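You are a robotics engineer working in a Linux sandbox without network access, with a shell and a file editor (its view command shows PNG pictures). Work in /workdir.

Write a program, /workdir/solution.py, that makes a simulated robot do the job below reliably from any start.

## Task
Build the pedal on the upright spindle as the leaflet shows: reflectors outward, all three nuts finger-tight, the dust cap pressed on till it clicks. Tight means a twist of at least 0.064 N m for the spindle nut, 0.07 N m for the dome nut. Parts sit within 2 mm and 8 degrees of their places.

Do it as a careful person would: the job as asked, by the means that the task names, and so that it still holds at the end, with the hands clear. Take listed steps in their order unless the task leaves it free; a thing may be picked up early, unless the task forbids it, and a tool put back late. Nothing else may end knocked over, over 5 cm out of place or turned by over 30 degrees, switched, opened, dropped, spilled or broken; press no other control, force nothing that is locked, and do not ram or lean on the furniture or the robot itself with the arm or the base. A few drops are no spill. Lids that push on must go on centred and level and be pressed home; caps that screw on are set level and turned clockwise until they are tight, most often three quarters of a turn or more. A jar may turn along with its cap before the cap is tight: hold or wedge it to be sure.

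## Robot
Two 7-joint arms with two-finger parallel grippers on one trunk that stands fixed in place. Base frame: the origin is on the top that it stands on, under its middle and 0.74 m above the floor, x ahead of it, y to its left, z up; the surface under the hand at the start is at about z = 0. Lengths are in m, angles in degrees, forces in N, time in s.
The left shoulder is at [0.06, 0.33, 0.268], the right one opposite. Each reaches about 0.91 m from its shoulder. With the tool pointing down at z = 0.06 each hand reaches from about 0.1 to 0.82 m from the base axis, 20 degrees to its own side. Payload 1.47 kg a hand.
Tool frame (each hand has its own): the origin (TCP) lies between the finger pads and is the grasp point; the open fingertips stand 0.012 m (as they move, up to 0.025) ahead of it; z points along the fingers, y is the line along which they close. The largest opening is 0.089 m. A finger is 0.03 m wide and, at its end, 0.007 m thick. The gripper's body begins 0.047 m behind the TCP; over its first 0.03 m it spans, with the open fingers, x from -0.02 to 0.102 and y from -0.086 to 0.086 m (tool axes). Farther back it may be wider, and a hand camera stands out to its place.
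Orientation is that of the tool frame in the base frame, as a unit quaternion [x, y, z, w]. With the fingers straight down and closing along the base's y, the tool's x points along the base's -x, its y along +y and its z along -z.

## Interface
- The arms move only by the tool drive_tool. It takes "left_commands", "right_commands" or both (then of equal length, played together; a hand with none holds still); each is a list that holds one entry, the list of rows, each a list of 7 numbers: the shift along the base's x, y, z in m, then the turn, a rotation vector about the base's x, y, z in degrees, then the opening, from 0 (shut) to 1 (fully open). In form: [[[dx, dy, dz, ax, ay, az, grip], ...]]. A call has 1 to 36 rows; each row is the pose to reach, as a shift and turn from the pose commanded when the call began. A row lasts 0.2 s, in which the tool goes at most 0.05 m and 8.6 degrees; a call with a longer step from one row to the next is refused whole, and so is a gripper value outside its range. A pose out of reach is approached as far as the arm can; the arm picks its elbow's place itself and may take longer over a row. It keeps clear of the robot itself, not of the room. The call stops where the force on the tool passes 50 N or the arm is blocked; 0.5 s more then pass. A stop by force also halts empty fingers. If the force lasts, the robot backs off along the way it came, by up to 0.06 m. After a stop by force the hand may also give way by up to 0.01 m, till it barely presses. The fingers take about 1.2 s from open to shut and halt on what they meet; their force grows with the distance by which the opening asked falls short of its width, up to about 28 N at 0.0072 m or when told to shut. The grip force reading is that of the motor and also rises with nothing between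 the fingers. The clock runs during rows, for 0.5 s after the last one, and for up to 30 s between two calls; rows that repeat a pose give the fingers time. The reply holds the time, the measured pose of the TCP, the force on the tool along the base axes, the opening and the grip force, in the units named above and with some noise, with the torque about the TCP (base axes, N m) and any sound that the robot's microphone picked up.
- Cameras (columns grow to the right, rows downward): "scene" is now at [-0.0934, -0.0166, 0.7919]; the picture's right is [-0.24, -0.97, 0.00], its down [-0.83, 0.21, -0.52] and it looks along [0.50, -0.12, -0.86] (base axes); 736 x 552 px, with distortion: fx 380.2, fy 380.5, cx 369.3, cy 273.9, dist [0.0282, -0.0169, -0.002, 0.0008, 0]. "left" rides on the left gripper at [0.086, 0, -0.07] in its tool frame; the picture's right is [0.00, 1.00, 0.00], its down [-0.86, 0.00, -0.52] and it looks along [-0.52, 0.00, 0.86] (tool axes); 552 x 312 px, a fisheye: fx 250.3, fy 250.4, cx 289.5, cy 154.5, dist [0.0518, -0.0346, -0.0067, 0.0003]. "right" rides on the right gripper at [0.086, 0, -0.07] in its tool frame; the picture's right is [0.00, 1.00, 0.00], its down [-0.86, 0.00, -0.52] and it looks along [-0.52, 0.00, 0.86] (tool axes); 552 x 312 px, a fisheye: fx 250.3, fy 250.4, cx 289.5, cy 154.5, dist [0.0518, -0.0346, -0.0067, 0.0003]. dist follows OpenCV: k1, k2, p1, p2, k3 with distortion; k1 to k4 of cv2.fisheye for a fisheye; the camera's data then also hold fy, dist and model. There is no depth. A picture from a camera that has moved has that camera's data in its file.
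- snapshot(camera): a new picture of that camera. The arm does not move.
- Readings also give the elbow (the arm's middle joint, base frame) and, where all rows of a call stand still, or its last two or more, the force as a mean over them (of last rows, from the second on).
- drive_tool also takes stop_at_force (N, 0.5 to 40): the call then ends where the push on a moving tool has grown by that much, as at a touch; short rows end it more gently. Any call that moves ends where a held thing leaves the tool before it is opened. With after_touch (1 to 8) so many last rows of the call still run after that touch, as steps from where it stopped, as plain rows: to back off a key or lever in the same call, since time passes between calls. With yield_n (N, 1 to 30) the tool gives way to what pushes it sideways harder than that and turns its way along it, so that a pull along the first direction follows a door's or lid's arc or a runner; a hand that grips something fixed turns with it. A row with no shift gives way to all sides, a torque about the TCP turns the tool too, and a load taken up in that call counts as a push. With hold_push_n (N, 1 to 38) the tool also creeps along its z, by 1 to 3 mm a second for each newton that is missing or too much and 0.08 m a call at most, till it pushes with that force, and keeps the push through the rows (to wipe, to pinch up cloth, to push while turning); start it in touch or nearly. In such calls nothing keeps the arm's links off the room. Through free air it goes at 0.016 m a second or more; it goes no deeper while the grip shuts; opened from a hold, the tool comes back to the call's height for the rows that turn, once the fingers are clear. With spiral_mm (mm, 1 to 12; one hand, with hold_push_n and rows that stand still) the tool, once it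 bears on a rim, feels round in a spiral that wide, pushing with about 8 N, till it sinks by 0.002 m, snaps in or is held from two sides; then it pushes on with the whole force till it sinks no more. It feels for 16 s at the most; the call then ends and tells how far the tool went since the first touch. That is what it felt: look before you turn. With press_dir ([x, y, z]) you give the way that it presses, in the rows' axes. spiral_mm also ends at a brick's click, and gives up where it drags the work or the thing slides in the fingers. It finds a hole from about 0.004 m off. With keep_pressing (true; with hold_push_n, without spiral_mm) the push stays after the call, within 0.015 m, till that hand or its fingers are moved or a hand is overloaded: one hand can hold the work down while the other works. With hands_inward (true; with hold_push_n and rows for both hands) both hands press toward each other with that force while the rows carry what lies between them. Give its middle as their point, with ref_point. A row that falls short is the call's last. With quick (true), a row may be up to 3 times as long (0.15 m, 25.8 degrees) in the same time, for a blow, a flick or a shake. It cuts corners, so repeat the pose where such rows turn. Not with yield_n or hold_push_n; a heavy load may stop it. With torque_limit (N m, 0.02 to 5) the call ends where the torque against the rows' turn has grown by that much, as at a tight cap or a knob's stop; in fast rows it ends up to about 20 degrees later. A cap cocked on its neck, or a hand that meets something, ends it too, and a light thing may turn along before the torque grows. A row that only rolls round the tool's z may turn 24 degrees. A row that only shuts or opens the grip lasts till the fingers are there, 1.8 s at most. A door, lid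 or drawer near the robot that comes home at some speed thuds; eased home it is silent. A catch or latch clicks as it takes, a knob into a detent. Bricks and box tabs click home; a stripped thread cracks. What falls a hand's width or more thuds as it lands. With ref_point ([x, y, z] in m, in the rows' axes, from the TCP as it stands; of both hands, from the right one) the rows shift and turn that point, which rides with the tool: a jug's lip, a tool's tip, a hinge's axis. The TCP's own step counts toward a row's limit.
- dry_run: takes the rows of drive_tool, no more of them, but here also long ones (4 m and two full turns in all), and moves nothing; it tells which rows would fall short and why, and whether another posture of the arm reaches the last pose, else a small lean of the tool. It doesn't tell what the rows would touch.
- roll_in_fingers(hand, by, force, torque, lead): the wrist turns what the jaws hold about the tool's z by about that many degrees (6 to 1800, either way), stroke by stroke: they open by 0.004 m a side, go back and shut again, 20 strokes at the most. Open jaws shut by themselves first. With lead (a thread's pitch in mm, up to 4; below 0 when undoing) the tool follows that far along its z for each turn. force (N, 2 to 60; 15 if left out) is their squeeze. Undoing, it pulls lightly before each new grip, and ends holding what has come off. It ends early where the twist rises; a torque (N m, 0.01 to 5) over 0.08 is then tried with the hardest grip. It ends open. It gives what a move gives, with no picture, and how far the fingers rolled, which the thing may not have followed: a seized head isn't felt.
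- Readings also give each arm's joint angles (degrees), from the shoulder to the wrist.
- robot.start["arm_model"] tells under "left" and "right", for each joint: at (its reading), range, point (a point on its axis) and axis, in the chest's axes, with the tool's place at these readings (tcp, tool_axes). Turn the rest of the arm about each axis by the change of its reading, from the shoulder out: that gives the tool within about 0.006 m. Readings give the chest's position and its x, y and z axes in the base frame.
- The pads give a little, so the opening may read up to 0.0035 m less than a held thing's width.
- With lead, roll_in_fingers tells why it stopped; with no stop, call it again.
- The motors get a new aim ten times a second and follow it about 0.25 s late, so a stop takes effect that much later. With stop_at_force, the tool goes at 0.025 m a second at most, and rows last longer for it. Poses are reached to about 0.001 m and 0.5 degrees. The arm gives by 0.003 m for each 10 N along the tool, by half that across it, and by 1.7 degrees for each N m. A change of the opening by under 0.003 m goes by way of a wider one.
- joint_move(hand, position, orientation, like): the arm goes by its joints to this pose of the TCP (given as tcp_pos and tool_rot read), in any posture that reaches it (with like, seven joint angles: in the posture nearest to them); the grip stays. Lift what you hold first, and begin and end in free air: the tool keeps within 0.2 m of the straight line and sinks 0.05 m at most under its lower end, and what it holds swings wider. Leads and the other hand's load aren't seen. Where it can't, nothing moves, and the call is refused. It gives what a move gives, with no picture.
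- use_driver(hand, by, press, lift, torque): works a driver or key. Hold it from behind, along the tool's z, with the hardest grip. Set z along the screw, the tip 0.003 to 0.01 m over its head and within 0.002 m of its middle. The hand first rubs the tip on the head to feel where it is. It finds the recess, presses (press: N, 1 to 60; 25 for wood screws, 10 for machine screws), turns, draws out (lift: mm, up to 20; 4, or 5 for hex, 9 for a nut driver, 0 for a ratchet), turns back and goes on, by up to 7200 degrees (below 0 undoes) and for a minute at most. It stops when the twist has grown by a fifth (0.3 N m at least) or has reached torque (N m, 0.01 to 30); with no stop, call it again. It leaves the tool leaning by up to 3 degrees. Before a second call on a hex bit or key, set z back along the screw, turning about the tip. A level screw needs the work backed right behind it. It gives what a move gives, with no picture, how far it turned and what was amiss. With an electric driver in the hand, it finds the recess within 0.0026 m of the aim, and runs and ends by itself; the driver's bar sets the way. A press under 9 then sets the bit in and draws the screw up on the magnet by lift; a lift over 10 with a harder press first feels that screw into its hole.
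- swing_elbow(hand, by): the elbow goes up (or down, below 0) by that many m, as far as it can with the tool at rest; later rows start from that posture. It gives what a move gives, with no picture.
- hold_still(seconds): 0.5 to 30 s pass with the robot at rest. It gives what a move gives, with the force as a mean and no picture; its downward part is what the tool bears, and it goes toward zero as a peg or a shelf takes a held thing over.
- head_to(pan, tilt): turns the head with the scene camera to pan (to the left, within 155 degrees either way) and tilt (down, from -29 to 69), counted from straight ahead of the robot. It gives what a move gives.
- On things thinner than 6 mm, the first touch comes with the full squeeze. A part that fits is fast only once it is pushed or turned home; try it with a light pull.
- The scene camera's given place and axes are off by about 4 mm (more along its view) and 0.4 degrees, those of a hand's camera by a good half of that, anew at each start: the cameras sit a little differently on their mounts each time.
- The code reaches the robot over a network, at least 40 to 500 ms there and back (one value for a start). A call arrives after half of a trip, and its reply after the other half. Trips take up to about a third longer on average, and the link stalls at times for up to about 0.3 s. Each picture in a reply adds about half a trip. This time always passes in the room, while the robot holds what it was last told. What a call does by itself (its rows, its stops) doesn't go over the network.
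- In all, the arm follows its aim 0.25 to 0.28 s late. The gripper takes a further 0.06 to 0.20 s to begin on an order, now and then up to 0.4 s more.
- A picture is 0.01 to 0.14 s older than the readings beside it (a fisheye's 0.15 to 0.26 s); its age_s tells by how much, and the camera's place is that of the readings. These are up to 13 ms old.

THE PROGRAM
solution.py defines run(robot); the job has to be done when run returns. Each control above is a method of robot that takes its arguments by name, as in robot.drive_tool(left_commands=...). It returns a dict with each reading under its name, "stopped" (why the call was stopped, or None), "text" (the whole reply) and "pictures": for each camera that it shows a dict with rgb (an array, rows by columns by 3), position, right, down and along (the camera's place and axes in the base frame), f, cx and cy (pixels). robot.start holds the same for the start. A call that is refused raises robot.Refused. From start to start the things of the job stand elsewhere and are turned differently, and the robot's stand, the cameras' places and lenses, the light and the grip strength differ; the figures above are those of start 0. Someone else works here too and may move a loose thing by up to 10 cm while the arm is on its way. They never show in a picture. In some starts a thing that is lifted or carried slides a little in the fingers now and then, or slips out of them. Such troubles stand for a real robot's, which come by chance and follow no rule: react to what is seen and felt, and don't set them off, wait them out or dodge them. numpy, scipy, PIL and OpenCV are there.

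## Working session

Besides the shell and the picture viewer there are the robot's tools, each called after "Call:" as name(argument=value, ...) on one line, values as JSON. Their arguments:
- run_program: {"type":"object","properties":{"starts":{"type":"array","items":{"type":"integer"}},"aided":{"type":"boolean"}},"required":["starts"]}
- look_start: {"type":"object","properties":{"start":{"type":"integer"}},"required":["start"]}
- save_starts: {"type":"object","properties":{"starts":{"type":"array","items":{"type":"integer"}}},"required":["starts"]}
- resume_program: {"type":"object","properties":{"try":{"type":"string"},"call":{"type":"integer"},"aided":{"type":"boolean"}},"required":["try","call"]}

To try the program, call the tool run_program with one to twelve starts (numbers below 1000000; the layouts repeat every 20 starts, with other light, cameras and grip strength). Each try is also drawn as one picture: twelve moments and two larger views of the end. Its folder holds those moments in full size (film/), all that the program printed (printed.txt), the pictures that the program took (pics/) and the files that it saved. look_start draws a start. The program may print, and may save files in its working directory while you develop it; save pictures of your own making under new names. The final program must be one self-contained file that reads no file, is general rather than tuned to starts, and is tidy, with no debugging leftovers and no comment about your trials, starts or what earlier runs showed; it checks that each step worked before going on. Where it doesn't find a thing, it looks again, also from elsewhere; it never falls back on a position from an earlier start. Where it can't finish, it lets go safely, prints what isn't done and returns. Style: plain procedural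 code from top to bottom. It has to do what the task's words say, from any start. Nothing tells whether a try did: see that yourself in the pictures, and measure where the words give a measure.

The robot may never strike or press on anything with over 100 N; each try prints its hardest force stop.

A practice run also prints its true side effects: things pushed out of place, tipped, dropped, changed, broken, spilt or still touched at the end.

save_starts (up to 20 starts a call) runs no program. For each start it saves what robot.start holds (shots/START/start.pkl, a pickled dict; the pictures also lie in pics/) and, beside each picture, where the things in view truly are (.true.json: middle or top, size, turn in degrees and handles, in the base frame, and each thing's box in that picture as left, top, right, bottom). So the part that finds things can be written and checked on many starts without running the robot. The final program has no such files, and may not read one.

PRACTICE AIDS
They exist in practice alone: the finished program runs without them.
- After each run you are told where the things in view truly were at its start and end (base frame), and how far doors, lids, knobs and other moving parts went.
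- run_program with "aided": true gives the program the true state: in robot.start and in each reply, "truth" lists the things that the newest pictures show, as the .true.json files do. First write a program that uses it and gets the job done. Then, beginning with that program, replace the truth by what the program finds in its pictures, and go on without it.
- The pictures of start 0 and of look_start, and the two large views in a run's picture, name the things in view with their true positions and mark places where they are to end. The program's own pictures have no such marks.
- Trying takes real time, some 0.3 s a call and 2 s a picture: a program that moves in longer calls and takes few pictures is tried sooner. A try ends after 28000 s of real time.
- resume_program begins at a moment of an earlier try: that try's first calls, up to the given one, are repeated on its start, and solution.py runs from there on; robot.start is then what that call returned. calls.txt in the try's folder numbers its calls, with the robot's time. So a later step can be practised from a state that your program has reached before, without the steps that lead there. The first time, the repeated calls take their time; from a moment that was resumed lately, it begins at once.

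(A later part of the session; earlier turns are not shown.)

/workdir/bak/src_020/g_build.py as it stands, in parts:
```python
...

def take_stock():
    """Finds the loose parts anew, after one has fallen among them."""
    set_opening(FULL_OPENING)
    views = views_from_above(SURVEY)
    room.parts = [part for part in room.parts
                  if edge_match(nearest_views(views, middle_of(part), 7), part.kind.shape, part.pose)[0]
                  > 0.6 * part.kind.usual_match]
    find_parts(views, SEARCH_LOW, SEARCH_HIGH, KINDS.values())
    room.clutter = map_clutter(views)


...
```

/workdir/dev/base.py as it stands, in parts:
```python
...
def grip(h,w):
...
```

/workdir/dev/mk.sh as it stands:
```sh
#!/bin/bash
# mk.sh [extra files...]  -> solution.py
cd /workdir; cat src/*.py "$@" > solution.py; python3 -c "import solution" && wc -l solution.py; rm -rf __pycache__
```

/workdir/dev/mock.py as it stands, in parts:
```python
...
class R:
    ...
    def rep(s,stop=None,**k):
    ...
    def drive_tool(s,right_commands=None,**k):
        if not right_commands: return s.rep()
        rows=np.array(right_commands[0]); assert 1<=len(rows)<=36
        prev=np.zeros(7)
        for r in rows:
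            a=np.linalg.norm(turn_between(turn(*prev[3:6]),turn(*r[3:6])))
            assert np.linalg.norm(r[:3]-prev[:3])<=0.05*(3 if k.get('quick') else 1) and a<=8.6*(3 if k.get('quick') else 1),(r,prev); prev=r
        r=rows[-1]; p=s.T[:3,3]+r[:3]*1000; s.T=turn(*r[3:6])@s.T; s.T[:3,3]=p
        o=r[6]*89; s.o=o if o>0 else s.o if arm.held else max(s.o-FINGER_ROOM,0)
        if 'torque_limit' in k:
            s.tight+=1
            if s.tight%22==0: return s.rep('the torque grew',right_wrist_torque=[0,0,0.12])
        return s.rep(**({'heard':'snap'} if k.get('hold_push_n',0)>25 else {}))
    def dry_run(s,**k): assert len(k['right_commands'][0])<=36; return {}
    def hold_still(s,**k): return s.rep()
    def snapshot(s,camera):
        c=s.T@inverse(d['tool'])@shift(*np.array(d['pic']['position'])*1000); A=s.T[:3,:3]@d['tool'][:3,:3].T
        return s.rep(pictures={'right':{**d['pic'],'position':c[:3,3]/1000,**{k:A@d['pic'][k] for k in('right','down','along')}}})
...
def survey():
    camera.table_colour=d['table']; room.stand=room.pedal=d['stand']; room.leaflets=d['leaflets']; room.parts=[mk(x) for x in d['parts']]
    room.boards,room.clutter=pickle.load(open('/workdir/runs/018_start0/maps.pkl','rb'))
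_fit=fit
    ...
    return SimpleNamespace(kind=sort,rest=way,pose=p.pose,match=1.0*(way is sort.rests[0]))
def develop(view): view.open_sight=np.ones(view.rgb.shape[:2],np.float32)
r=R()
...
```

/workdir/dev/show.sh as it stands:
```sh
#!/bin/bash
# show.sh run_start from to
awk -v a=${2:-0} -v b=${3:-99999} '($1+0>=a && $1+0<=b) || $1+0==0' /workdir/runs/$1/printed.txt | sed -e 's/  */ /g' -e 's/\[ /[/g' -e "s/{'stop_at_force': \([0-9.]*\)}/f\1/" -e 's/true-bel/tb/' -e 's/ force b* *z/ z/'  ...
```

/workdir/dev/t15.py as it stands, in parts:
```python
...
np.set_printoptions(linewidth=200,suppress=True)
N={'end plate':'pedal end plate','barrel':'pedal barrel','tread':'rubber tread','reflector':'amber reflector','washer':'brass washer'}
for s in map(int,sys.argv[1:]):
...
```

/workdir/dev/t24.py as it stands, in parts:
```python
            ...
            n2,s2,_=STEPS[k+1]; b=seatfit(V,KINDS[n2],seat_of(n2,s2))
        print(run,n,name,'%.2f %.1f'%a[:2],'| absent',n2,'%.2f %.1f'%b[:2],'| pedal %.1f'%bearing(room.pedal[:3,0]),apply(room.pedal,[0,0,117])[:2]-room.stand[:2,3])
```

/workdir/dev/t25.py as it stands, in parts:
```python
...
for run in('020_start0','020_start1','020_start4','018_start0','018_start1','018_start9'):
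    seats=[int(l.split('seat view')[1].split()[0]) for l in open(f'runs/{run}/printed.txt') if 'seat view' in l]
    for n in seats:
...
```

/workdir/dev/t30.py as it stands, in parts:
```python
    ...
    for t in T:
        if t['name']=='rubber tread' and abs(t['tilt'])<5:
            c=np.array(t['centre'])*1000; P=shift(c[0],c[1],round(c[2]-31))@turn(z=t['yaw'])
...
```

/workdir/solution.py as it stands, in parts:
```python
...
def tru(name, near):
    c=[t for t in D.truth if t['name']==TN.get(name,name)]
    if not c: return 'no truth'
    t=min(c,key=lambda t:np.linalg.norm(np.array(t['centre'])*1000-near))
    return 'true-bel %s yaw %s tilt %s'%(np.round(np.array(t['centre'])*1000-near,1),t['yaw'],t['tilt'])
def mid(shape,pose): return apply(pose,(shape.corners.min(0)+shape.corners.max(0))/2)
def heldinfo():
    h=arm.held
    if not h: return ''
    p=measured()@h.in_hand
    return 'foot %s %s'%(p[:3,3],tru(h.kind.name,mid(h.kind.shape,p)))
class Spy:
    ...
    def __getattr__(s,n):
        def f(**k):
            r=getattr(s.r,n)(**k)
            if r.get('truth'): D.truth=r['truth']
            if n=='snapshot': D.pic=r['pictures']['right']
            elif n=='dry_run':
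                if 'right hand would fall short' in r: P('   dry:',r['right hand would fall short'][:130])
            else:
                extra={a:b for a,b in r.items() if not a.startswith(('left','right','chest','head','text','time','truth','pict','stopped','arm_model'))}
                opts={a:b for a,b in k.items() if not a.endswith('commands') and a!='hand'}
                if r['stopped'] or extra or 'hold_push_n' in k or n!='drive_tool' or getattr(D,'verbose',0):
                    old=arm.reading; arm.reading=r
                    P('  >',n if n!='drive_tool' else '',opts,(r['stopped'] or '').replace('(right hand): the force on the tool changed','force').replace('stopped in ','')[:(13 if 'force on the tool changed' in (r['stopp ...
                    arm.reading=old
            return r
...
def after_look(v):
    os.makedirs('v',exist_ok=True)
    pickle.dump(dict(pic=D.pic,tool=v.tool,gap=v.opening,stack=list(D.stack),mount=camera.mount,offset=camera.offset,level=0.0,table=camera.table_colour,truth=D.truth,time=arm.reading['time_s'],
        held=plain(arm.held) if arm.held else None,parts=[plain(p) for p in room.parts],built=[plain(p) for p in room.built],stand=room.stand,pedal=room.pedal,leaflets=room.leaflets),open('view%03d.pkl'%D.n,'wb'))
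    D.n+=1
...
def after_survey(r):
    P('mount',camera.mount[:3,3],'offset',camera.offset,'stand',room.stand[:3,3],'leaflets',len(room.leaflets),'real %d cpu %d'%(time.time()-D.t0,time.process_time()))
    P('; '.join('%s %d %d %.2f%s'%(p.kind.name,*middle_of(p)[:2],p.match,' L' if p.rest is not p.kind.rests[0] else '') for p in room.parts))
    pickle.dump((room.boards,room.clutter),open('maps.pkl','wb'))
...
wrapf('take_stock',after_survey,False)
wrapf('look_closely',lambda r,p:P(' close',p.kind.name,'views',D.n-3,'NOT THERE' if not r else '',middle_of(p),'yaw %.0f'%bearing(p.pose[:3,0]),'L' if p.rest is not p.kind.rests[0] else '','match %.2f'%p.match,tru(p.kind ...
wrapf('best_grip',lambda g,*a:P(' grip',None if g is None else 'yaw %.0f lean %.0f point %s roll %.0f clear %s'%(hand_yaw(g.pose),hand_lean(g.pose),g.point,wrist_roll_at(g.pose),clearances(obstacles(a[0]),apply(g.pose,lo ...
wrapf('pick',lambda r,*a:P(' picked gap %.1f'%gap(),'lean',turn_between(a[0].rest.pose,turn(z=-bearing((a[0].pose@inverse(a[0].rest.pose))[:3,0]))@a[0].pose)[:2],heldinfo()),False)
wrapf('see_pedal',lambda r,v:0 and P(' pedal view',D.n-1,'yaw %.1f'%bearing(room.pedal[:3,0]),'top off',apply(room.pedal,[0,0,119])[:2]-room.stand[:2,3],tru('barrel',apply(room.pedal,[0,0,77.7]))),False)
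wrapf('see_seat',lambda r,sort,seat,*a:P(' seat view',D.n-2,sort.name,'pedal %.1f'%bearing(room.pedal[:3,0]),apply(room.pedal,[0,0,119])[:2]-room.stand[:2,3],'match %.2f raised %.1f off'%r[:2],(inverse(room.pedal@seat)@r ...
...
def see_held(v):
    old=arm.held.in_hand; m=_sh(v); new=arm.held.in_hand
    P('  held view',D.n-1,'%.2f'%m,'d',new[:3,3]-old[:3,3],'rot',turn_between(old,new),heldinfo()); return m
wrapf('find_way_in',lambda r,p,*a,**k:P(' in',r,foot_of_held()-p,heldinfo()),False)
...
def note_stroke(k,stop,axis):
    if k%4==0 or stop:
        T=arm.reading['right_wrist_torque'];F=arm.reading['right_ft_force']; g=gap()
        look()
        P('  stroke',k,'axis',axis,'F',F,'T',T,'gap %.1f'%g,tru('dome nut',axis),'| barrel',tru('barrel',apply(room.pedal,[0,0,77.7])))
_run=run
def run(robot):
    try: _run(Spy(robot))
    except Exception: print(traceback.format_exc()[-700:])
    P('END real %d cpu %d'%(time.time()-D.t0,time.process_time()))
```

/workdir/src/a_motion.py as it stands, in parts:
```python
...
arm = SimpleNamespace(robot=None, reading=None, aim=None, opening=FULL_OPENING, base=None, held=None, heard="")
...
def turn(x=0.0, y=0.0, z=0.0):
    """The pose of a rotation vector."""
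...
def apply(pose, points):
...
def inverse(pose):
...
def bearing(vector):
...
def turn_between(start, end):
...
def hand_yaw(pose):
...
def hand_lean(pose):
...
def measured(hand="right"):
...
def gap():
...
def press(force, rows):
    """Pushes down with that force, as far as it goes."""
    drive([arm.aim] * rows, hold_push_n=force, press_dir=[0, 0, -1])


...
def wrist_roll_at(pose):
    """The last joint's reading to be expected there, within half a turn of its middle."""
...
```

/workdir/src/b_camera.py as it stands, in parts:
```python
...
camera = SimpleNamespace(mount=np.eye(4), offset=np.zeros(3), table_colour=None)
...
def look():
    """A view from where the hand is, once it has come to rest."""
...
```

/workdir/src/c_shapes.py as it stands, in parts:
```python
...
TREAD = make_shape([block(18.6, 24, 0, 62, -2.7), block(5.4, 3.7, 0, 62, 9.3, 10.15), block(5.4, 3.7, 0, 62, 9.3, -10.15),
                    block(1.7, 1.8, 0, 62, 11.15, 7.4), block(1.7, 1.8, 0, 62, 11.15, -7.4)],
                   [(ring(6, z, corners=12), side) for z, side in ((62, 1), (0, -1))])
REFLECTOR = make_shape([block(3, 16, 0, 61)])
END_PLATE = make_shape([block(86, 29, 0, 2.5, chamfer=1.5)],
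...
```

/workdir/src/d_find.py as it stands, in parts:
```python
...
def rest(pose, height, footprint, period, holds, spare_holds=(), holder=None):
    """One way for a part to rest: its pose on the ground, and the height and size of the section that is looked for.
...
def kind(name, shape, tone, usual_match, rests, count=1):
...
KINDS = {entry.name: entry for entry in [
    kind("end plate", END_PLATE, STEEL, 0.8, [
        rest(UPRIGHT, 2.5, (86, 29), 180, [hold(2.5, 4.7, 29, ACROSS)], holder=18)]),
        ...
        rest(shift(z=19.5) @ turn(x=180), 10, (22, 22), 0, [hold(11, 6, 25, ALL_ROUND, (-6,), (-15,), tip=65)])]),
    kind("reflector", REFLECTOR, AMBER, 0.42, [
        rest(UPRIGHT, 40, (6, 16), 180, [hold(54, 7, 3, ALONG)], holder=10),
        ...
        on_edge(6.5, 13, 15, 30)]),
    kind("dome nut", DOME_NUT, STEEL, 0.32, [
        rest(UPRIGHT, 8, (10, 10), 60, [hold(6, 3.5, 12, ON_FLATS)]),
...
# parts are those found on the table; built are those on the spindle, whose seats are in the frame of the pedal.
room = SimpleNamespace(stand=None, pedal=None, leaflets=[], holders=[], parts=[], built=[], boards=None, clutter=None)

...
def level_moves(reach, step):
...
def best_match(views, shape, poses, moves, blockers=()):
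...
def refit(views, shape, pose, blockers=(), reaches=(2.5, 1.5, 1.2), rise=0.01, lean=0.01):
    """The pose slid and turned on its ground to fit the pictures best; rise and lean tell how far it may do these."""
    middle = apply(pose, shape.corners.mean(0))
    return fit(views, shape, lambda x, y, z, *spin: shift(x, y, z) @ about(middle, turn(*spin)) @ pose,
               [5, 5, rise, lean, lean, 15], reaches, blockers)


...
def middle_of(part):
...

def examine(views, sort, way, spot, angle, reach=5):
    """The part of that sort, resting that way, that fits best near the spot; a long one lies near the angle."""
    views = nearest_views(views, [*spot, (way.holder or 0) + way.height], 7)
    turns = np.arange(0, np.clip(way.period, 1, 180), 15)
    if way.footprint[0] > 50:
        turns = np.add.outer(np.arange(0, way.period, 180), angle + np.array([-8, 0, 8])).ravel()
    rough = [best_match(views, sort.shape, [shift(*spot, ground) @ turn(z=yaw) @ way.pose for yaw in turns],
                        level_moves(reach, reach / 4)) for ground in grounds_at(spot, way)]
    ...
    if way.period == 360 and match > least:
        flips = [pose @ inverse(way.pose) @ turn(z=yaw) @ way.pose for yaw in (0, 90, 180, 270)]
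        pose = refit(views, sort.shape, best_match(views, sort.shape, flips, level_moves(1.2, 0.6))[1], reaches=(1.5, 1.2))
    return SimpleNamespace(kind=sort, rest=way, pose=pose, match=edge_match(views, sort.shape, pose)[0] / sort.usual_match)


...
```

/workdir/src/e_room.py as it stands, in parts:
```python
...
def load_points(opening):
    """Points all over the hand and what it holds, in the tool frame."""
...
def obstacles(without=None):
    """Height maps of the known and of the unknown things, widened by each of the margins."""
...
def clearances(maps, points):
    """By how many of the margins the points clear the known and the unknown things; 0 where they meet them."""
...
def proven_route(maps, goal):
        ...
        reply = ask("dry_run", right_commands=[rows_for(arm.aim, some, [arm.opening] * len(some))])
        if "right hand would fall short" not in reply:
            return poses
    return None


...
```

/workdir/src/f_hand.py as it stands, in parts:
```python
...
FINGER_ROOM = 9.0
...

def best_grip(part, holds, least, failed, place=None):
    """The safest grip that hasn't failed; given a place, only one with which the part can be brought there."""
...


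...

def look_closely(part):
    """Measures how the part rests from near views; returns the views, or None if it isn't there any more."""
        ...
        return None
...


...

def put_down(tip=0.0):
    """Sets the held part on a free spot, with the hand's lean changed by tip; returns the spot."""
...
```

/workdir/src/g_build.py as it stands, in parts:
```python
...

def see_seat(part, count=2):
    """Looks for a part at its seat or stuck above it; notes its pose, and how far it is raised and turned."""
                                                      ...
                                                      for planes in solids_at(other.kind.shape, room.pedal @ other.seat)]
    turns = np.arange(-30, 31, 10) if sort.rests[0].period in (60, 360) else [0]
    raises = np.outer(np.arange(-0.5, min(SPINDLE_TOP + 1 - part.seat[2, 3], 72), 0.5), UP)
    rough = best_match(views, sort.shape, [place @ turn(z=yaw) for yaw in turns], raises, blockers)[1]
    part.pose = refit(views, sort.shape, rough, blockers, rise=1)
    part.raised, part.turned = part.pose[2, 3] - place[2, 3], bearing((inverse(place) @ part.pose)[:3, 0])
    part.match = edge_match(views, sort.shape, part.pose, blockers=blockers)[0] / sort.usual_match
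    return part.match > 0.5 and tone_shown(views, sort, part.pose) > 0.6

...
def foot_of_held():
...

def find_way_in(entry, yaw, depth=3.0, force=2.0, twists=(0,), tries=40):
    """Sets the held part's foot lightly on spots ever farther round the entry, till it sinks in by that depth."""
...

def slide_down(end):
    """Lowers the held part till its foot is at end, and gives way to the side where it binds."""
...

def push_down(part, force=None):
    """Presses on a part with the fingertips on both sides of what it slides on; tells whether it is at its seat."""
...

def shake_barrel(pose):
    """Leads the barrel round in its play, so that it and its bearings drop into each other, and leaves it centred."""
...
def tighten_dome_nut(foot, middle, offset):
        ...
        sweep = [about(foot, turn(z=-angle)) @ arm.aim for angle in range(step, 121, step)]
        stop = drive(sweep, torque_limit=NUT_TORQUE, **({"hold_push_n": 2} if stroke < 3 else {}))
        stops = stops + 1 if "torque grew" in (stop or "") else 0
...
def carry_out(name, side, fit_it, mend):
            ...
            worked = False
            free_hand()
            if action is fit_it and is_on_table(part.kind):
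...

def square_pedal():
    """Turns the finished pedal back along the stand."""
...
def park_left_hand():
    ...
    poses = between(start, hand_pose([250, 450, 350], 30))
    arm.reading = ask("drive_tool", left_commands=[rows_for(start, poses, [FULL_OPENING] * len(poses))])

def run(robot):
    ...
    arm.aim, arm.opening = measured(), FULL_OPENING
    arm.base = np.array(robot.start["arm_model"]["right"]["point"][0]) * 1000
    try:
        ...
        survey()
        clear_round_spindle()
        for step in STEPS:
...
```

```bash
cd /workdir; python3 - <<'EOF'
import re
def sub(f,a,b):
    s=open(f).read(); assert s.count(a)==1,(f,a,s.count(a)); open(f,'w').write(s.replace(a,b))
sub('src/c_shapes.py','REFLECTOR = make_shape','TREAD_END = SimpleNamespace(edges=TREAD.edges[TREAD.edges[:, 0, 2] > 61.9], solids=TREAD.solids)\nREFLECTOR = make_shape')
sub('src/d_find.py','''        flips = [pose @ inverse(way.pose) @ turn(z=yaw) @ way.pose for yaw in (0, 90, 180, 270)]
        pose = refit(views, sort.shape, best_match(views, sort.shape, flips, level_moves(1.2, 0.6))[1], reaches=(1.5, 1.2))
''','''        pose = right_way_round(views, sort.shape, pose, way)
''')
sub('src/d_find.py','''def examine(views''','''def right_way_round(views, shape, pose, way, blockers=()):
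    """The quarter turn of the pose that fits best; a tread's is told by the slot in its upper end."""
    flips = [pose @ inverse(way.pose) @ turn(z=yaw) @ way.pose for yaw in (0, 90, 180, 270)]
    best = best_match(views, TREAD_END if shape is TREAD else shape, flips, level_moves(1.2, 0.6), blockers)[1]
    return refit(views, shape, best, blockers, (1.5, 1.2))


def examine(views''')
sub('src/g_build.py','''    part.pose = refit(views, sort.shape, rough, blockers, rise=1)
''','''    part.pose = refit(views, sort.shape, rough, blockers, rise=1)
    if sort.shape is TREAD:
        part.pose = right_way_round(views, TREAD, part.pose, sort.rests[0], blockers)
''')
sub('src/g_build.py','turns = np.arange(-30, 31, 10) if','turns = np.arange(-40, 41, 10) if')
EOF
cat > dev/log.py <<'EOF'


# ======================================================== DEV LOGGING
import pickle, time, copy, traceback, os
np.set_printoptions(linewidth=220, suppress=True, precision=1)
D = SimpleNamespace(stack=[], n=0, truth=[], t0=time.time(), tone=0, lines=[])
TN={'end plate':'pedal end plate','barrel':'pedal barrel','tread':'rubber tread','reflector':'amber reflector','washer':'brass washer'}
_print=print
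LOG=open('log.txt','w')
def P(*a): _print('%6.1f'%arm.reading['time_s'], ' '*len(D.stack), *a, file=LOG, flush=True)
def print(*a): P('PRINT',*a); _print('%.0f'%arm.reading['time_s'],*a,flush=True)
def tru(name, near):
    c=[t for t in D.truth if t['name']==TN.get(name,name)]
    if not c: return ''
    t=min(c,key=lambda t:np.linalg.norm(np.array(t['centre'])*1000-near))
    return 'true-bel %s yaw %s tilt %s'%(np.round(np.array(t['centre'])*1000-near,1),t['yaw'],t['tilt'])
def mid(shape,pose): return apply(pose,(shape.corners.min(0)+shape.corners.max(0))/2)
def heldinfo():
    h=arm.held
    if not h: return ''
    p=measured()@h.in_hand
    return 'foot %s %s'%(p[:3,3],tru(h.kind.name,mid(h.kind.shape,p)))
class Spy:
    def __init__(s,r): s.r=r; s.start=r.start; s.Refused=r.Refused
    def __getattr__(s,n):
        def f(**k):
            r=getattr(s.r,n)(**k)
            if r.get('truth'): D.truth=r['truth']
            if n=='snapshot': D.pic=r['pictures']['right']
            elif n=='dry_run':
                if 'right hand would fall short' in r: P('   dry:',r['right hand would fall short'][:130])
            else:
                extra={a:b for a,b in r.items() if not a.startswith(('left','right','chest','head','text','time','truth','pict','stopped','arm_model'))}
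                opts={a:b for a,b in k.items() if not a.endswith('commands') and a not in('hand','press_dir')}
                if r['stopped'] or extra or 'hold_push_n' in k or n!='drive_tool' or getattr(D,'verbose',0):
                    old=arm.reading; before=measured()[:3,3]; arm.reading=r
                    P('  >',n if n!='drive_tool' else '',opts,(r['stopped'] or '').replace('(right hand): the force on the tool changed','force').replace('stopped in ','')[:(13 if 'force on the tool changed' in (r['stopped'] or '') else 90)],extra or '','z %.1f'%measured()[2,3],'side',(measured()[:3,3]-before)[:2],'F',r['right_ft_force'],'T',r['right_wrist_torque'],'gap %.1f'%gap(),heldinfo())
                    arm.reading=old
            return r
        return f
def plain(p): return dict(kind=p.kind.name,rest=[r is getattr(p,'rest',p.kind.rests[0]) for r in p.kind.rests].index(True),**{k:getattr(p,k) for k in('pose','seat','in_hand','gap') if hasattr(p,k)},point=p.grip.point if hasattr(p,'grip') else None)
def wrapf(name,after=None,show=True):
    f=globals()[name]
    def g(*a,**k):
        if show: P(name,*[x for x in a if isinstance(x,(str,int,float))])
        D.stack.append(name)
        try: r=f(*a,**k)
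        except Trouble as e: P('TROUBLE',e) if not getattr(e,'said',0) else 0; e.said=1; raise
        finally: D.stack.pop()
        if after: after(r,*a,**k)
        return r
    g.__name__=name
    globals()[name]=g
def after_look(v):
    pickle.dump(dict(pic=D.pic,tool=v.tool,gap=v.opening,stack=list(D.stack),mount=camera.mount,offset=camera.offset,level=0.0,table=camera.table_colour,truth=D.truth,time=arm.reading['time_s'],
        held=plain(arm.held) if arm.held else None,parts=[plain(p) for p in room.parts],built=[plain(p) for p in room.built],stand=room.stand,pedal=room.pedal,leaflets=room.leaflets),open('view%03d.pkl'%D.n,'wb'))
    D.n+=1
wrapf('look',after_look,False)
def restno(p): return ['','L','L2'][[r is p.rest for r in p.kind.rests].index(True)]
def after_survey(r):
    P('mount',camera.mount[:3,3],'offset',camera.offset,'stand',room.stand[:3,3],'yaw %.1f'%bearing(room.stand[:3,0]),'leaflets',len(room.leaflets),'real %d cpu %d'%(time.time()-D.t0,time.process_time()))
    P('; '.join('%s %d %d %.2f %s'%(p.kind.name,*middle_of(p)[:2],p.match,restno(p)) for p in room.parts))
    pickle.dump((room.boards,room.clutter),open('maps.pkl','wb'))
wrapf('survey',after_survey)
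wrapf('take_stock',after_survey)
wrapf('look_closely',lambda r,p:P(' close',p.kind.name,'views',D.n-3,'NOT THERE' if not r else '',middle_of(p),'yaw %.0f'%bearing(p.pose[:3,0]),restno(p),'match %.2f'%p.match,tru(p.kind.name,middle_of(p))),False)
wrapf('best_grip',lambda g,*a:P(' grip',None if g is None else 'yaw %.0f lean %.0f point %s roll %.0f clear %s'%(hand_yaw(g.pose),hand_lean(g.pose),g.point,wrist_roll_at(g.pose),clearances(obstacles(a[0]),apply(g.pose,load_points(g.width+FINGER_ROOM))))),False)
wrapf('pick',lambda r,*a:P(' picked gap %.1f'%gap(),'lean',turn_between(a[0].rest.pose,turn(z=-bearing((a[0].pose@inverse(a[0].rest.pose))[:3,0]))@a[0].pose)[:2],heldinfo()),False)
_ts=tone_shown
def tone_shown(*a): D.tone=_ts(*a); return D.tone
wrapf('see_seat',lambda r,p,count=2:P(' seat view',D.n-count,p.kind.name,'THERE' if r else 'ABSENT','pedal %.1f'%bearing(room.pedal[:3,0]),apply(room.pedal,[0,0,119])[:2]-room.stand[:2,3],'match %.2f tone %.2f raised %.1f turned %.1f off'%(p.match,D.tone,p.raised,p.turned),(inverse(room.pedal@p.seat)@p.pose)[:2,3],tru(p.kind.name,mid(p.kind.shape,p.pose))),False)
_sh=see_held
def see_held(v):
    old=arm.held.in_hand; m=_sh(v); new=arm.held.in_hand
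    P('  held view',D.n-1,'%.2f'%m,'d',new[:3,3]-old[:3,3],'rot',turn_between(old,new),heldinfo()); return m
wrapf('find_way_in',lambda r,p,*a,**k:P(' in',foot_of_held()-p,heldinfo()),False)
wrapf('slide_down',lambda r,*a,**k:P(' slid',heldinfo()),False)
for n in ('search','put_down','push_down','square_pedal','turn_by','shake_barrel','free_hand','clear_round_spindle'): wrapf(n)
for n in [n for n in globals() if n.startswith(('fit_','mend_'))]: wrapf(n)
STEPS=[(a,c,globals()[f.__name__],globals()[m.__name__]) for a,c,f,m in STEPS]
def note_stroke(k,stop,axis):
    if k%6==0 or stop:
        T=arm.reading['right_wrist_torque'];F=arm.reading['right_ft_force']; g=gap()
        if D.truth: look()
        P('  stroke',k,'axis',axis,'F',F,'T',T,'gap %.1f'%g,tru('dome nut',axis),'| barrel',tru('barrel',apply(room.pedal,[0,0,77.7])))
_run=run
def run(robot):
    try: _run(Spy(robot))
    except Exception: print(traceback.format_exc()[-900:])
    print('END real %d cpu %d'%(time.time()-D.t0,time.process_time()))
EOF
sed -i 's#printed.txt#log.txt#' dev/show.sh
python3 - <<'EOF'
s=open('/workdir/dev/mock.py').read()
s=s.replace("def develop(view)","def tone_shown(*a): return 1\ndef develop(view)")
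s=s.replace("o=r[6]*89; s.o=o if o>0 else s.o if arm.held else max(s.o-FINGER_ROOM,0)","o=r[6]*89; pre=max(rows[:,6]*89) or s.o; s.o=o if o>0 else s.o if arm.held else 11 if pre==16 else max(pre-FINGER_ROOM,0)")
s=s.replace("if s.tight%22==0: return s.rep('the torque grew',right_wrist_torque=[0,0,0.12])","if s.tight%22 in(0,21):\n                s.T=s.T@turn(z=-rows[-1][5]*-1*0)  ; p=s.T[:3,3].copy(); s.T=turn(*-r[3:6]*0.9)@s.T; s.T[:3,3]=p\n                return s.rep('the torque grew',right_wrist_torque=[0,0,0.12])")
s=s.replace("if k.get('hold_push_n',0)>25","if k.get('hold_push_n',0)>15")
open('/workdir/dev/mock.py','w').write(s)
EOF
export OMP_NUM_THREADS=1 OPENBLAS_NUM_THREADS=1; dev/mk.sh dev/log.py && time python3 dev/mock.py; tail -30 /tmp/mock/log.txt | cut -c1-200
```

```text
2024 solution.py
961 The pedal is built.
963 END real 41 cpu 42
963 calls 963
 832.0     stroke 6 axis [ 348.  -100.8  112.4] F [-0.1, -0.3, -0.7] T [-0.03, 0.01, -0.01] gap 2.0 true-bel [ 153.   -38.2 -105.4] yaw -40.0 tilt 0 | barrel true-bel [ 72.  154.8 -25.7] yaw -90.0 til
 846.0     stroke 12 axis [ 348.  -100.8  110.8] F [-0.1, -0.3, -0.7] T [-0.03, 0.01, -0.01] gap 2.0 true-bel [ 153.   -38.2 -103.8] yaw -40.0 tilt 0 | barrel true-bel [ 72.  154.8 -25.7] yaw -90.0 ti
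 860.0     stroke 18 axis [ 348.  -100.8  110.5] F [-0.1, -0.3, -0.7] T [-0.03, 0.01, -0.01] gap 2.0 true-bel [ 153.   -38.2 -103.5] yaw -40.0 tilt 0 | barrel true-bel [ 72.  154.8 -25.7] yaw -90.0 ti
 865.0     >  {'torque_limit': 0.12} the torque grew  z 138.0 side [13.9  0. ] F [-0.1, -0.3, -0.7] T [0, 0, 0.12] gap 2.0 
 866.0     stroke 20 axis [ 348.  -100.8  110.5] F [-0.1, -0.3, -0.7] T [0, 0, 0.12] gap 2.0 true-bel [ 153.   -38.2 -103.5] yaw -40.0 tilt 0 | barrel true-bel [ 72.  154.8 -25.7] yaw -90.0 tilt 0
 869.0     >  {'torque_limit': 0.12} the torque grew  z 138.0 side [13.9  0. ] F [-0.1, -0.3, -0.7] T [0, 0, 0.12] gap 2.0 
 870.0     stroke 21 axis [ 348.  -100.8  110.5] F [-0.1, -0.3, -0.7] T [0, 0, 0.12] gap 2.0 true-bel [ 153.   -38.2 -103.5] yaw -40.0 tilt 0 | barrel true-bel [ 72.  154.8 -25.7] yaw -90.0 tilt 0
 878.0   seat view 174 dome nut THERE pedal -95.9 [0. 0.] match 2.19 tone 0.00 raised 0.0 turned -40.0 off [0. 0.] true-bel [ 150.   -38.  -110.5] yaw -40.0 tilt 0
 878.0  fit_dust_cap
 887.0    close dust cap views 176  [239.6 -88.4   9.8] yaw -2  match 1.00 true-bel [ 0.4 -0.6  0.2] yaw 60.0 tilt 0
 887.0    grip yaw -47 lean -0 point [ 0.   0.  18.2] roll -131 clear [6, 6]
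 899.0      held view 180 0.70 d [-0.  0.  0.] rot [-0. -0.  0.] foot [239.6 -88.4  20. ] true-bel [  0.4  -0.6 -19.8] yaw 60.0 tilt 0
 899.0    picked gap 25.0 lean [-0. -0.] foot [239.6 -88.4  20. ] true-bel [  0.4  -0.6 -19.8] yaw 60.0 tilt 0
 902.0     held view 181 0.70 d [ 0.  0. -0.] rot [ 0. -0.  0.] foot [ 348.  -129.8  153. ] true-bel [-108.    40.8 -152.8] yaw 60.0 tilt 0
 905.0     held view 182 0.70 d [0. 0. 0.] rot [ 0.  0. -0.] foot [ 348.  -129.8  139. ] true-bel [-108.    40.8 -138.7] yaw 60.0 tilt 0
 910.0    in [ 0.  -0.  -3.8] foot [ 348.  -129.8  115.7] true-bel [-108.    40.8 -115.4] yaw 60.0 tilt 0
 912.0   mend_dust_cap
 912.0    push_down
 916.0       >  {'hold_push_n': 20}  {'heard': 'snap'} z 160.5 side [0. 0.] F [-0.1, -0.3, -0.7] T [-0.03, 0.01, -0.01] gap 2.0 
 922.0   seat view 183 dust cap THERE pedal -101.9 [0. 0.] match 0.93 tone 0.00 raised 0.0 turned 0.0 off [0. 0.] true-bel [-108.    40.8 -115.7] yaw 60.0 tilt 0
 922.0  square_pedal
 922.0   turn_by 12.0
 935.0    seat view 185 end plate THERE pedal -107.9 [0. 0.] match 0.87 tone 0.00 raised 0.0 turned 0.0 off [-0.  0.] true-bel [ -53.  -128.2  -90.7] yaw -87.0 tilt 0
 935.0   turn_by 18.0
 948.0    seat view 187 end plate THERE pedal -113.9 [0. 0.] match 0.87 tone 0.00 raised 0.0 turned -0.0 off [ 0. -0.] true-bel [ -53.  -128.2  -90.7] yaw -87.0 tilt 0
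 948.0   turn_by 24.0
 961.0    seat view 189 end plate THERE pedal -119.9 [0. 0.] match 0.87 tone 0.00 raised 0.0 turned -0.0 off [0. 0.] true-bel [ -53.  -128.2  -90.8] yaw -87.0 tilt 0
 961.0  PRINT The pedal is built.
 963.0  PRINT END real 41 cpu 42
 963.0  PRINT calls 963
real	0m43.294s
user	0m39.624s
sys	0m3.513s
```

Call:
run_program(starts=[0,1,4,6], aided=true)

```text
start 0: the program ran to its end; ended at 1538 s after 1000 calls; force stops 0; side effects: none; picture: runs/021_start0/film.png
truly, at the start (base frame, m): large bearing middle [0.286, 0.059, 0.025], turned -90.0 degrees; pedal barrel middle [0.42, 0.025, 0.052], turned -90.0 degrees; small bearing middle [0.286, -0.009, 0.025], turned -90.0 degrees; brass washer middle [0.346, 0.059, 0.023], turned -90.0 degrees; pedal end plate middle [0.295, -0.258, 0.019], turned -87.0 degrees; rubber tread middle [0.486, -0.225, 0.031], turned -55.0 degrees; amber reflector middle [0.35, -0.287, 0.041], turned 3.0 degrees; rubber tread middle [0.453, -0.128, 0.031], turned 159.0 degrees; amber reflector middle [0.347, -0.223, 0.041], turned 3.0 degrees; spindle nut middle [0.346, -0.009, 0.025], turned -90.0 degrees; dust cap middle [0.24, -0.089, 0.01], turned 60.0 degrees; dome nut middle [0.362, -0.359, 0.007], turned 98.0 degrees; dome nut middle [0.501, -0.139, 0.007], turned -40.0 degrees; spoke guard middle [0.451, 0.16, 0.077], turned -90.0 degrees; shiny twenty-eight-tooth sprocket middle [0.403, 0.16, 0.065], turned -90.0 degrees; shiny sixteen-tooth sprocket middle [0.354, 0.16, 0.041], turned -90.0 degrees
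truly, at the end (base frame, m): large bearing middle [0.348, -0.13, 0.039], turned -129.0 degrees; pedal barrel middle [0.349, -0.13, 0.078], turned -90.0 degrees; small bearing middle [0.348, -0.13, 0.118], turned -124.0 degrees; brass washer middle [0.348, -0.13, 0.122], turned -117.0 degrees; pedal end plate middle [0.349, -0.13, 0.109], turned -90.0 degrees; rubber tread middle [0.349, -0.159, 0.077], turned -89.0 degrees; amber reflector middle [0.349, -0.167, 0.076], turned 90.0 degrees; rubber tread middle [0.349, -0.101, 0.077], turned 91.0 degrees; amber reflector middle [0.349, -0.093, 0.076], turned 91.0 degrees; spindle nut middle [0.348, -0.13, 0.126], turned -105.0 degrees; dust cap middle [0.349, -0.13, 0.127], turned 7.0 degrees; dome nut middle [0.349, -0.101, 0.117], turned -109.0 degrees; dome nut middle [0.349, -0.159, 0.117], turned -48.0 degrees; peg board middle [0.327, -0.256, 0.012], turned -87.0 degrees; peg board middle [0.358, 0.025, 0.019], turned -90.0 degrees; lockring middle [0.253, 0.45, 0.007], turned -90.0 degrees
1532 The pedal is built.
1538 END real 1566 cpu 120

start 1: the program ran to its end; ended at 1877 s after 1306 calls; force stops 0; side effects: none; picture: runs/021_start1/film.png
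truly, at the start (base frame, m): large bearing middle [0.328, 0.098, 0.025], turned -92.0 degrees; pedal barrel middle [0.245, -0.034, 0.042], turned 74.0 degrees; small bearing middle [0.325, 0.03, 0.025], turned -92.0 degrees; brass washer middle [0.388, 0.095, 0.023], turned -92.0 degrees; pedal end plate middle [0.379, -0.254, 0.019], turned -91.0 degrees; rubber tread middle [0.261, -0.206, 0.031], turned -145.0 degrees; amber reflector middle [0.432, -0.286, 0.041], turned -1.0 degrees; rubber tread middle [0.246, -0.15, 0.031], turned 2.0 degrees; amber reflector middle [0.433, -0.222, 0.041], turned -1.0 degrees; spindle nut middle [0.385, 0.028, 0.025], turned -92.0 degrees; dust cap middle [0.269, -0.269, 0.01], turned -115.0 degrees; dome nut middle [0.175, -0.353, 0.007], turned -26.0 degrees; dome nut middle [0.485, -0.165, 0.007], turned 5.0 degrees; spoke guard middle [0.451, 0.21, 0.077], turned -90.0 degrees; shiny twenty-eight-tooth sprocket middle [0.403, 0.21, 0.065], turned -90.0 degrees; shiny sixteen-tooth sprocket middle [0.354, 0.21, 0.041], turned -90.0 degrees
truly, at the end (base frame, m): large bearing middle [0.348, -0.08, 0.039], turned -101.0 degrees; pedal barrel middle [0.349, -0.08, 0.078], turned 91.0 degrees; small bearing middle [0.349, -0.08, 0.118], turned -124.0 degrees; brass washer middle [0.348, -0.08, 0.122], turned 170.0 degrees; pedal end plate middle [0.349, -0.08, 0.109], turned -89.0 degrees; rubber tread middle [0.348, -0.051, 0.077], turned 91.0 degrees; amber reflector middle [0.348, -0.042, 0.076], turned 91.0 degrees; rubber tread middle [0.349, -0.109, 0.077], turned -89.0 degrees; amber reflector middle [0.35, -0.117, 0.076], turned 91.0 degrees; spindle nut middle [0.348, -0.08, 0.126], turned -104.0 degrees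; dust cap middle [0.349, -0.08, 0.126], turned 3.0 degrees; dome nut middle [0.35, -0.109, 0.117], turned -103.0 degrees; dome nut middle [0.349, -0.051, 0.117], turned 64.0 degrees; peg board middle [0.399, 0.061, 0.019], turned -92.0 degrees; axle end cap middle [0.253, 0.42, 0.01], turned -90.0 degrees; sprocket spacer middle [0.257, 0.332, 0.027], turned -90.0 degrees
1393 Trying again: the dome nut fell off its rod.
1457 Trying again: the dome nut fell off its rod.
1872 The pedal is built.
1877 END real 1954 cpu 136

start 4: the program ran to its end; ended at 173 s after 116 calls; force stops 0; side effects: none; picture: runs/021_start4/film.png
truly, at the start (base frame, m): large bearing middle [0.286, 0.009, 0.025], turned -90.0 degrees; pedal barrel middle [0.421, -0.196, 0.042], turned -92.0 degrees; small bearing middle [0.286, -0.059, 0.025], turned -90.0 degrees; brass washer middle [0.346, 0.009, 0.023], turned -90.0 degrees; pedal end plate middle [0.228, -0.341, 0.019], turned -86.0 degrees; rubber tread middle [0.471, -0.416, 0.031], turned 33.0 degrees; amber reflector middle [0.284, -0.369, 0.041], turned 4.0 degrees; rubber tread middle [0.252, -0.18, 0.031], turned -49.0 degrees; amber reflector middle [0.28, -0.305, 0.041], turned 4.0 degrees; spindle nut middle [0.346, -0.059, 0.025], turned -90.0 degrees; dust cap middle [0.173, -0.103, 0.01], turned 151.0 degrees; dome nut middle [0.319, -0.123, 0.007], turned 27.0 degrees; dome nut middle [0.185, -0.175, 0.007], turned 55.0 degrees; peg board middle [0.26, -0.339, 0.012], turned -86.0 degrees; shiny twenty-eight-tooth sprocket middle [0.403, 0.11, 0.065], turned -90.0 degrees; spoke guard middle [0.451, 0.11, 0.077], turned -90.0 degrees
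truly, at the end (base frame, m): large bearing middle [0.286, 0.009, 0.025], turned -90.0 degrees; pedal barrel middle [0.429, -0.233, 0.042], turned -91.0 degrees; small bearing middle [0.286, -0.059, 0.025], turned -90.0 degrees; brass washer middle [0.346, 0.009, 0.023], turned -90.0 degrees; pedal end plate middle [0.228, -0.341, 0.019], turned -86.0 degrees; rubber tread middle [0.471, -0.416, 0.031], turned 33.0 degrees; amber reflector middle [0.284, -0.369, 0.041], turned 4.0 degrees; rubber tread middle [0.252, -0.18, 0.031], turned -49.0 degrees; amber reflector middle [0.28, -0.305, 0.041], turned 4.0 degrees; spindle nut middle [0.346, -0.059, 0.025], turned -90.0 degrees; dust cap middle [0.173, -0.103, 0.01], turned 151.0 degrees; dome nut middle [0.319, -0.123, 0.007], turned 27.0 degrees; dome nut middle [0.185, -0.175, 0.007], turned 55.0 degrees; leaflet middle [0.596, -0.171, 0.133], turned -92.0 degrees; peg board middle [0.26, -0.339, 0.012], turned -86.0 degrees; lockring middle [0.253, 0.4, 0.007], turned -90.0 degrees
166 Not done: large bearing, barrel, small bearing, washer, spindle nut, tread, tread, reflector, reflector, end plate, dome nut, dome nut, dust cap, because the barrel slipped out of the fingers.
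173 END real 235 cpu 58

start 6: the program ran to its end; ended at 1537 s after 1194 calls; force stops 0; side effects: none; picture: runs/021_start6/film.png
truly, at the start (base frame, m): large bearing middle [0.232, 0.041, 0.025], turned -90.0 degrees; pedal barrel middle [0.111, -0.152, 0.042], turned 142.0 degrees; small bearing middle [0.232, -0.027, 0.025], turned -90.0 degrees; brass washer middle [0.292, 0.041, 0.023], turned -90.0 degrees; pedal end plate middle [0.292, -0.27, 0.019], turned -92.0 degrees; rubber tread middle [0.224, -0.315, 0.041], turned -1.0 degrees; amber reflector middle [0.345, -0.304, 0.041], turned -2.0 degrees; rubber tread middle [0.217, -0.072, 0.012], turned 74.0 degrees; amber reflector middle [0.348, -0.24, 0.041], turned -2.0 degrees; spindle nut middle [0.292, -0.027, 0.025], turned -90.0 degrees; dust cap middle [0.389, -0.127, 0.01], turned 59.0 degrees; dome nut middle [0.195, -0.19, 0.007], turned -66.0 degrees; dome nut middle [0.193, -0.242, 0.007], turned -45.0 degrees; spoke guard middle [0.401, 0.16, 0.077], turned -90.0 degrees; shiny twenty-eight-tooth sprocket middle [0.353, 0.16, 0.065], turned -90.0 degrees; shiny twenty-tooth sprocket middle [0.256, 0.16, 0.049], turned -90.0 degrees
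truly, at the end (base frame, m): large bearing middle [0.298, -0.13, 0.039], turned -104.0 degrees; pedal barrel middle [0.298, -0.13, 0.078], turned -92.0 degrees; small bearing middle [0.298, -0.13, 0.118], turned -126.0 degrees; brass washer middle [0.298, -0.13, 0.122], turned -102.0 degrees; pedal end plate middle [0.292, -0.27, 0.019], turned -92.0 degrees; rubber tread middle [0.3, -0.102, 0.077], turned 89.0 degrees; amber reflector middle [0.365, -0.172, 0.002], turned -135.0 degrees; rubber tread middle [0.297, -0.159, 0.077], turned -92.0 degrees; amber reflector middle [0.297, -0.168, 0.076], turned 88.0 degrees; spindle nut middle [0.298, -0.13, 0.126], turned -105.0 degrees; dust cap middle [0.389, -0.127, 0.01], turned 59.0 degrees; dome nut middle [0.195, -0.19, 0.007], turned -66.0 degrees; dome nut middle [0.193, -0.242, 0.007], turned -45.0 degrees; leaflet middle [0.552, -0.183, 0.133], turned -87.0 degrees; peg board middle [0.324, -0.271, 0.012], turned -92.0 degrees; lockring middle [0.203, 0.45, 0.007], turned -90.0 degrees
1226 Trying again: the reflector slipped out of the fingers.
1338 Trying again: the hand can't get at the reflector.
1369 Trying again: the hand can't get at the reflector.
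1399 Trying again: the hand can't get at the reflector.
1431 Trying again: the hand can't get at the reflector.
1462 Trying again: the hand can't get at the reflector.
1495 Trying again: the hand can't get at the reflector.
1527 Trying again: the hand can't get at the reflector.
1529 Not done: reflector, end plate, dome nut, dome nut, dust cap, because the reflector could not be fitted.
1537 END real 1353 cpu 176
```

```bash
cd /workdir; dev/show.sh 021_start4 100 200 220; echo; dev/show.sh 021_start6 1150 1340 220
```

```text
 106.2 mount [-0.8 -0.1 -4.9] offset [0.7 0.1 0.1] stand [348.2 -179.9 0. ] yaw 0.0 leaflets 3 real 194 cpu 55
 106.2 end plate 227 -340 1.00 ; barrel 421 -196 1.10 ; tread 251 -179 0.96 ; tread 471 -416 0.90 ; dust cap 172 -103 1.06 ; reflector 279 -305 0.97 ; reflector 283 -369 0.89 ; small bearing 286 -58 1.11 ; large bearing 
 106.2 clear_round_spindle
 147.2 close barrel views 21 [421.2 -196.3 41.7] yaw 88 match 1.07 tb [-0.2 0.3 0.3] yaw -92.0 tilt 0
 147.2 grip None
 147.2 grip yaw -92 lean 30 point [7. 0. 7.9] roll -76 clear [6, 6]
 163.3 held view 25 0.61 d [-0.5 0.4 -0.2] rot [-0. -0.2 0.1] foot [421.3 -197.3 19.4] tb [-0.3 0.1 -0.1] yaw -92.0 tilt 0
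 163.3 picked gap 20.8 lean [-0. 0.] foot [421.3 -197.3 19.4] tb [-0.3 0.1 -0.1] yaw -92.0 tilt 0
 163.3 put_down 0.0
 166.3 TROUBLE the barrel slipped out of the fingers
 166.3 PRINT Not done: large bearing, barrel, small bearing, washer, spindle nut, tread, tread, reflector, reflector, end plate, dome nut, dome nut, dust cap, because the barrel slipped out of the fingers.
 166.3 free_hand
 173.2 PRINT END real 235 cpu 58

1152.8 > f2.0 row 9 z 180.0 side [0.9 -0.6] F [1.2, 0.4, 0.2] T [-0.02, 0.04, 0.03] gap 2.9 foot [297.9 -168.5 107.6] tb [0. 0.3 -0.1] yaw 87.0 tilt 0
1156.5 > f2.0 row 10 z 180.3 side [-0.8 0.4] F [0.4, -0.4, 0.3] T [0.01, 0.04, 0.04] gap 2.9 foot [296.2 -167.4 107.9] tb [-0.1 0.5 -0.4] yaw 88.0 tilt 0
1160.0 > f2.0 row 9 z 180.1 side [0.6 -0.8] F [0.6, -0.7, 0.4] T [-0.02, 0.0, 0.03] gap 2.9 foot [297.8 -168.6 107.7] tb [0.1 0.7 -0.2] yaw 87.0 tilt 0
1163.6 > f2.0 row 9 z 180.0 side [0.3 -0.3] F [-0.8, 0.8, 0.2] T [0.0, 0.0, -0.02] gap 2.9 foot [297.8 -168. 107.6] tb [0.1 0.8 -0.1] yaw 87.0 tilt 0
1168.8 in [-0.4 0.2 -4.7] foot [296.6 -168.1 103.7] tb [-0.6 0.2 -0.2] yaw 87.0 tilt 1
1173.5 slid foot [296.9 -167.8 71.6] tb [-0.9 -0.1 -0.1] yaw 87.0 tilt 1
1182.8 seat view 153 reflector THERE pedal -92.5 [0.5 -0.5] match 1.26 tone 1.34 raised -0.5 turned 0.9 off [0.2 0.1] tb [-0.4 0.2 -0.6] yaw 88.0 tilt 0
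1182.8 fit_reflector
1194.7 seat view 155 tread THERE pedal -92.3 [0.2 -0.6] match 0.96 tone 2.46 raised -0.1 turned 1.8 off [-0.2 -0.1] tb [0.3 -0.3 -0.5] yaw 89.0 tilt 0
1207.8 close reflector views 158 [344.8 -303.9 40.5] yaw -2 match 1.29 tb [0.2 -0.1 0.5] yaw -2.0 tilt 0
1207.8 grip yaw -92 lean -0 point [0. 0. 18.] roll -30 clear [6, 6]
1222.1 held view 162 0.55 d [-0. 0.2 -0. ] rot [-0.1 -0. -0.1] foot [344.8 -303.6 38.3] tb [0.3 -0.4 0.2] yaw -2.0 tilt 0
1222.1 picked gap 3.0 lean [-0. 0.2] foot [344.8 -303.6 38.3] tb [0.3 -0.4 0.2] yaw -2.0 tilt 0
1226.4 > {} row 15 (right hand): the held thing left the tool; the commanded pose is now the measured {'heard': 'thud'} z 223.2 side [-29.6 181.9] F [-1.5, 0.6, -0.8] T [-0.03, -0.11, 0.01] gap 0.1 foot [314.7 -121.9 151
1226.4 TROUBLE the reflector slipped out of the fingers
1226.4 PRINT Trying again: the reflector slipped out of the fingers.
1226.4 free_hand
1228.6 take_stock
1297.5 mount [2.8 -1.2 -1.5] offset [-0.6 -0.5 0.3] stand [298.3 -130.1 0. ] yaw -0.0 leaflets 3 real 1182 cpu 154
1297.5 end plate 292 -270 1.07 ; dust cap 389 -127 1.12 ; dome nut 193 -241 1.03 ; dome nut 197 -189 0.98 L; reflector 365 -172 1.70 L
1297.5 fit_reflector
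1322.4 seat view 178 tread THERE pedal -92.4 [0.2 -0.3] match 0.95 tone 2.57 raised -0.1 turned 1.5 off [-0.5 -0.1] tb [0.2 -0.1 -0.4] yaw 89.0 tilt 0
1337.5 close reflector views 181 [364.8 -172.1 1.5] yaw 7 L match 1.77 tb [0.2 0.1 0.5] yaw -135.0 tilt 90
1337.5 grip None
1337.5 grip None
1337.5 grip None
1337.5 grip None
1337.5 TROUBLE the hand can't get at the reflector
1337.5 PRINT Trying again: the hand can't get at the reflector.
1337.5 free_hand
```

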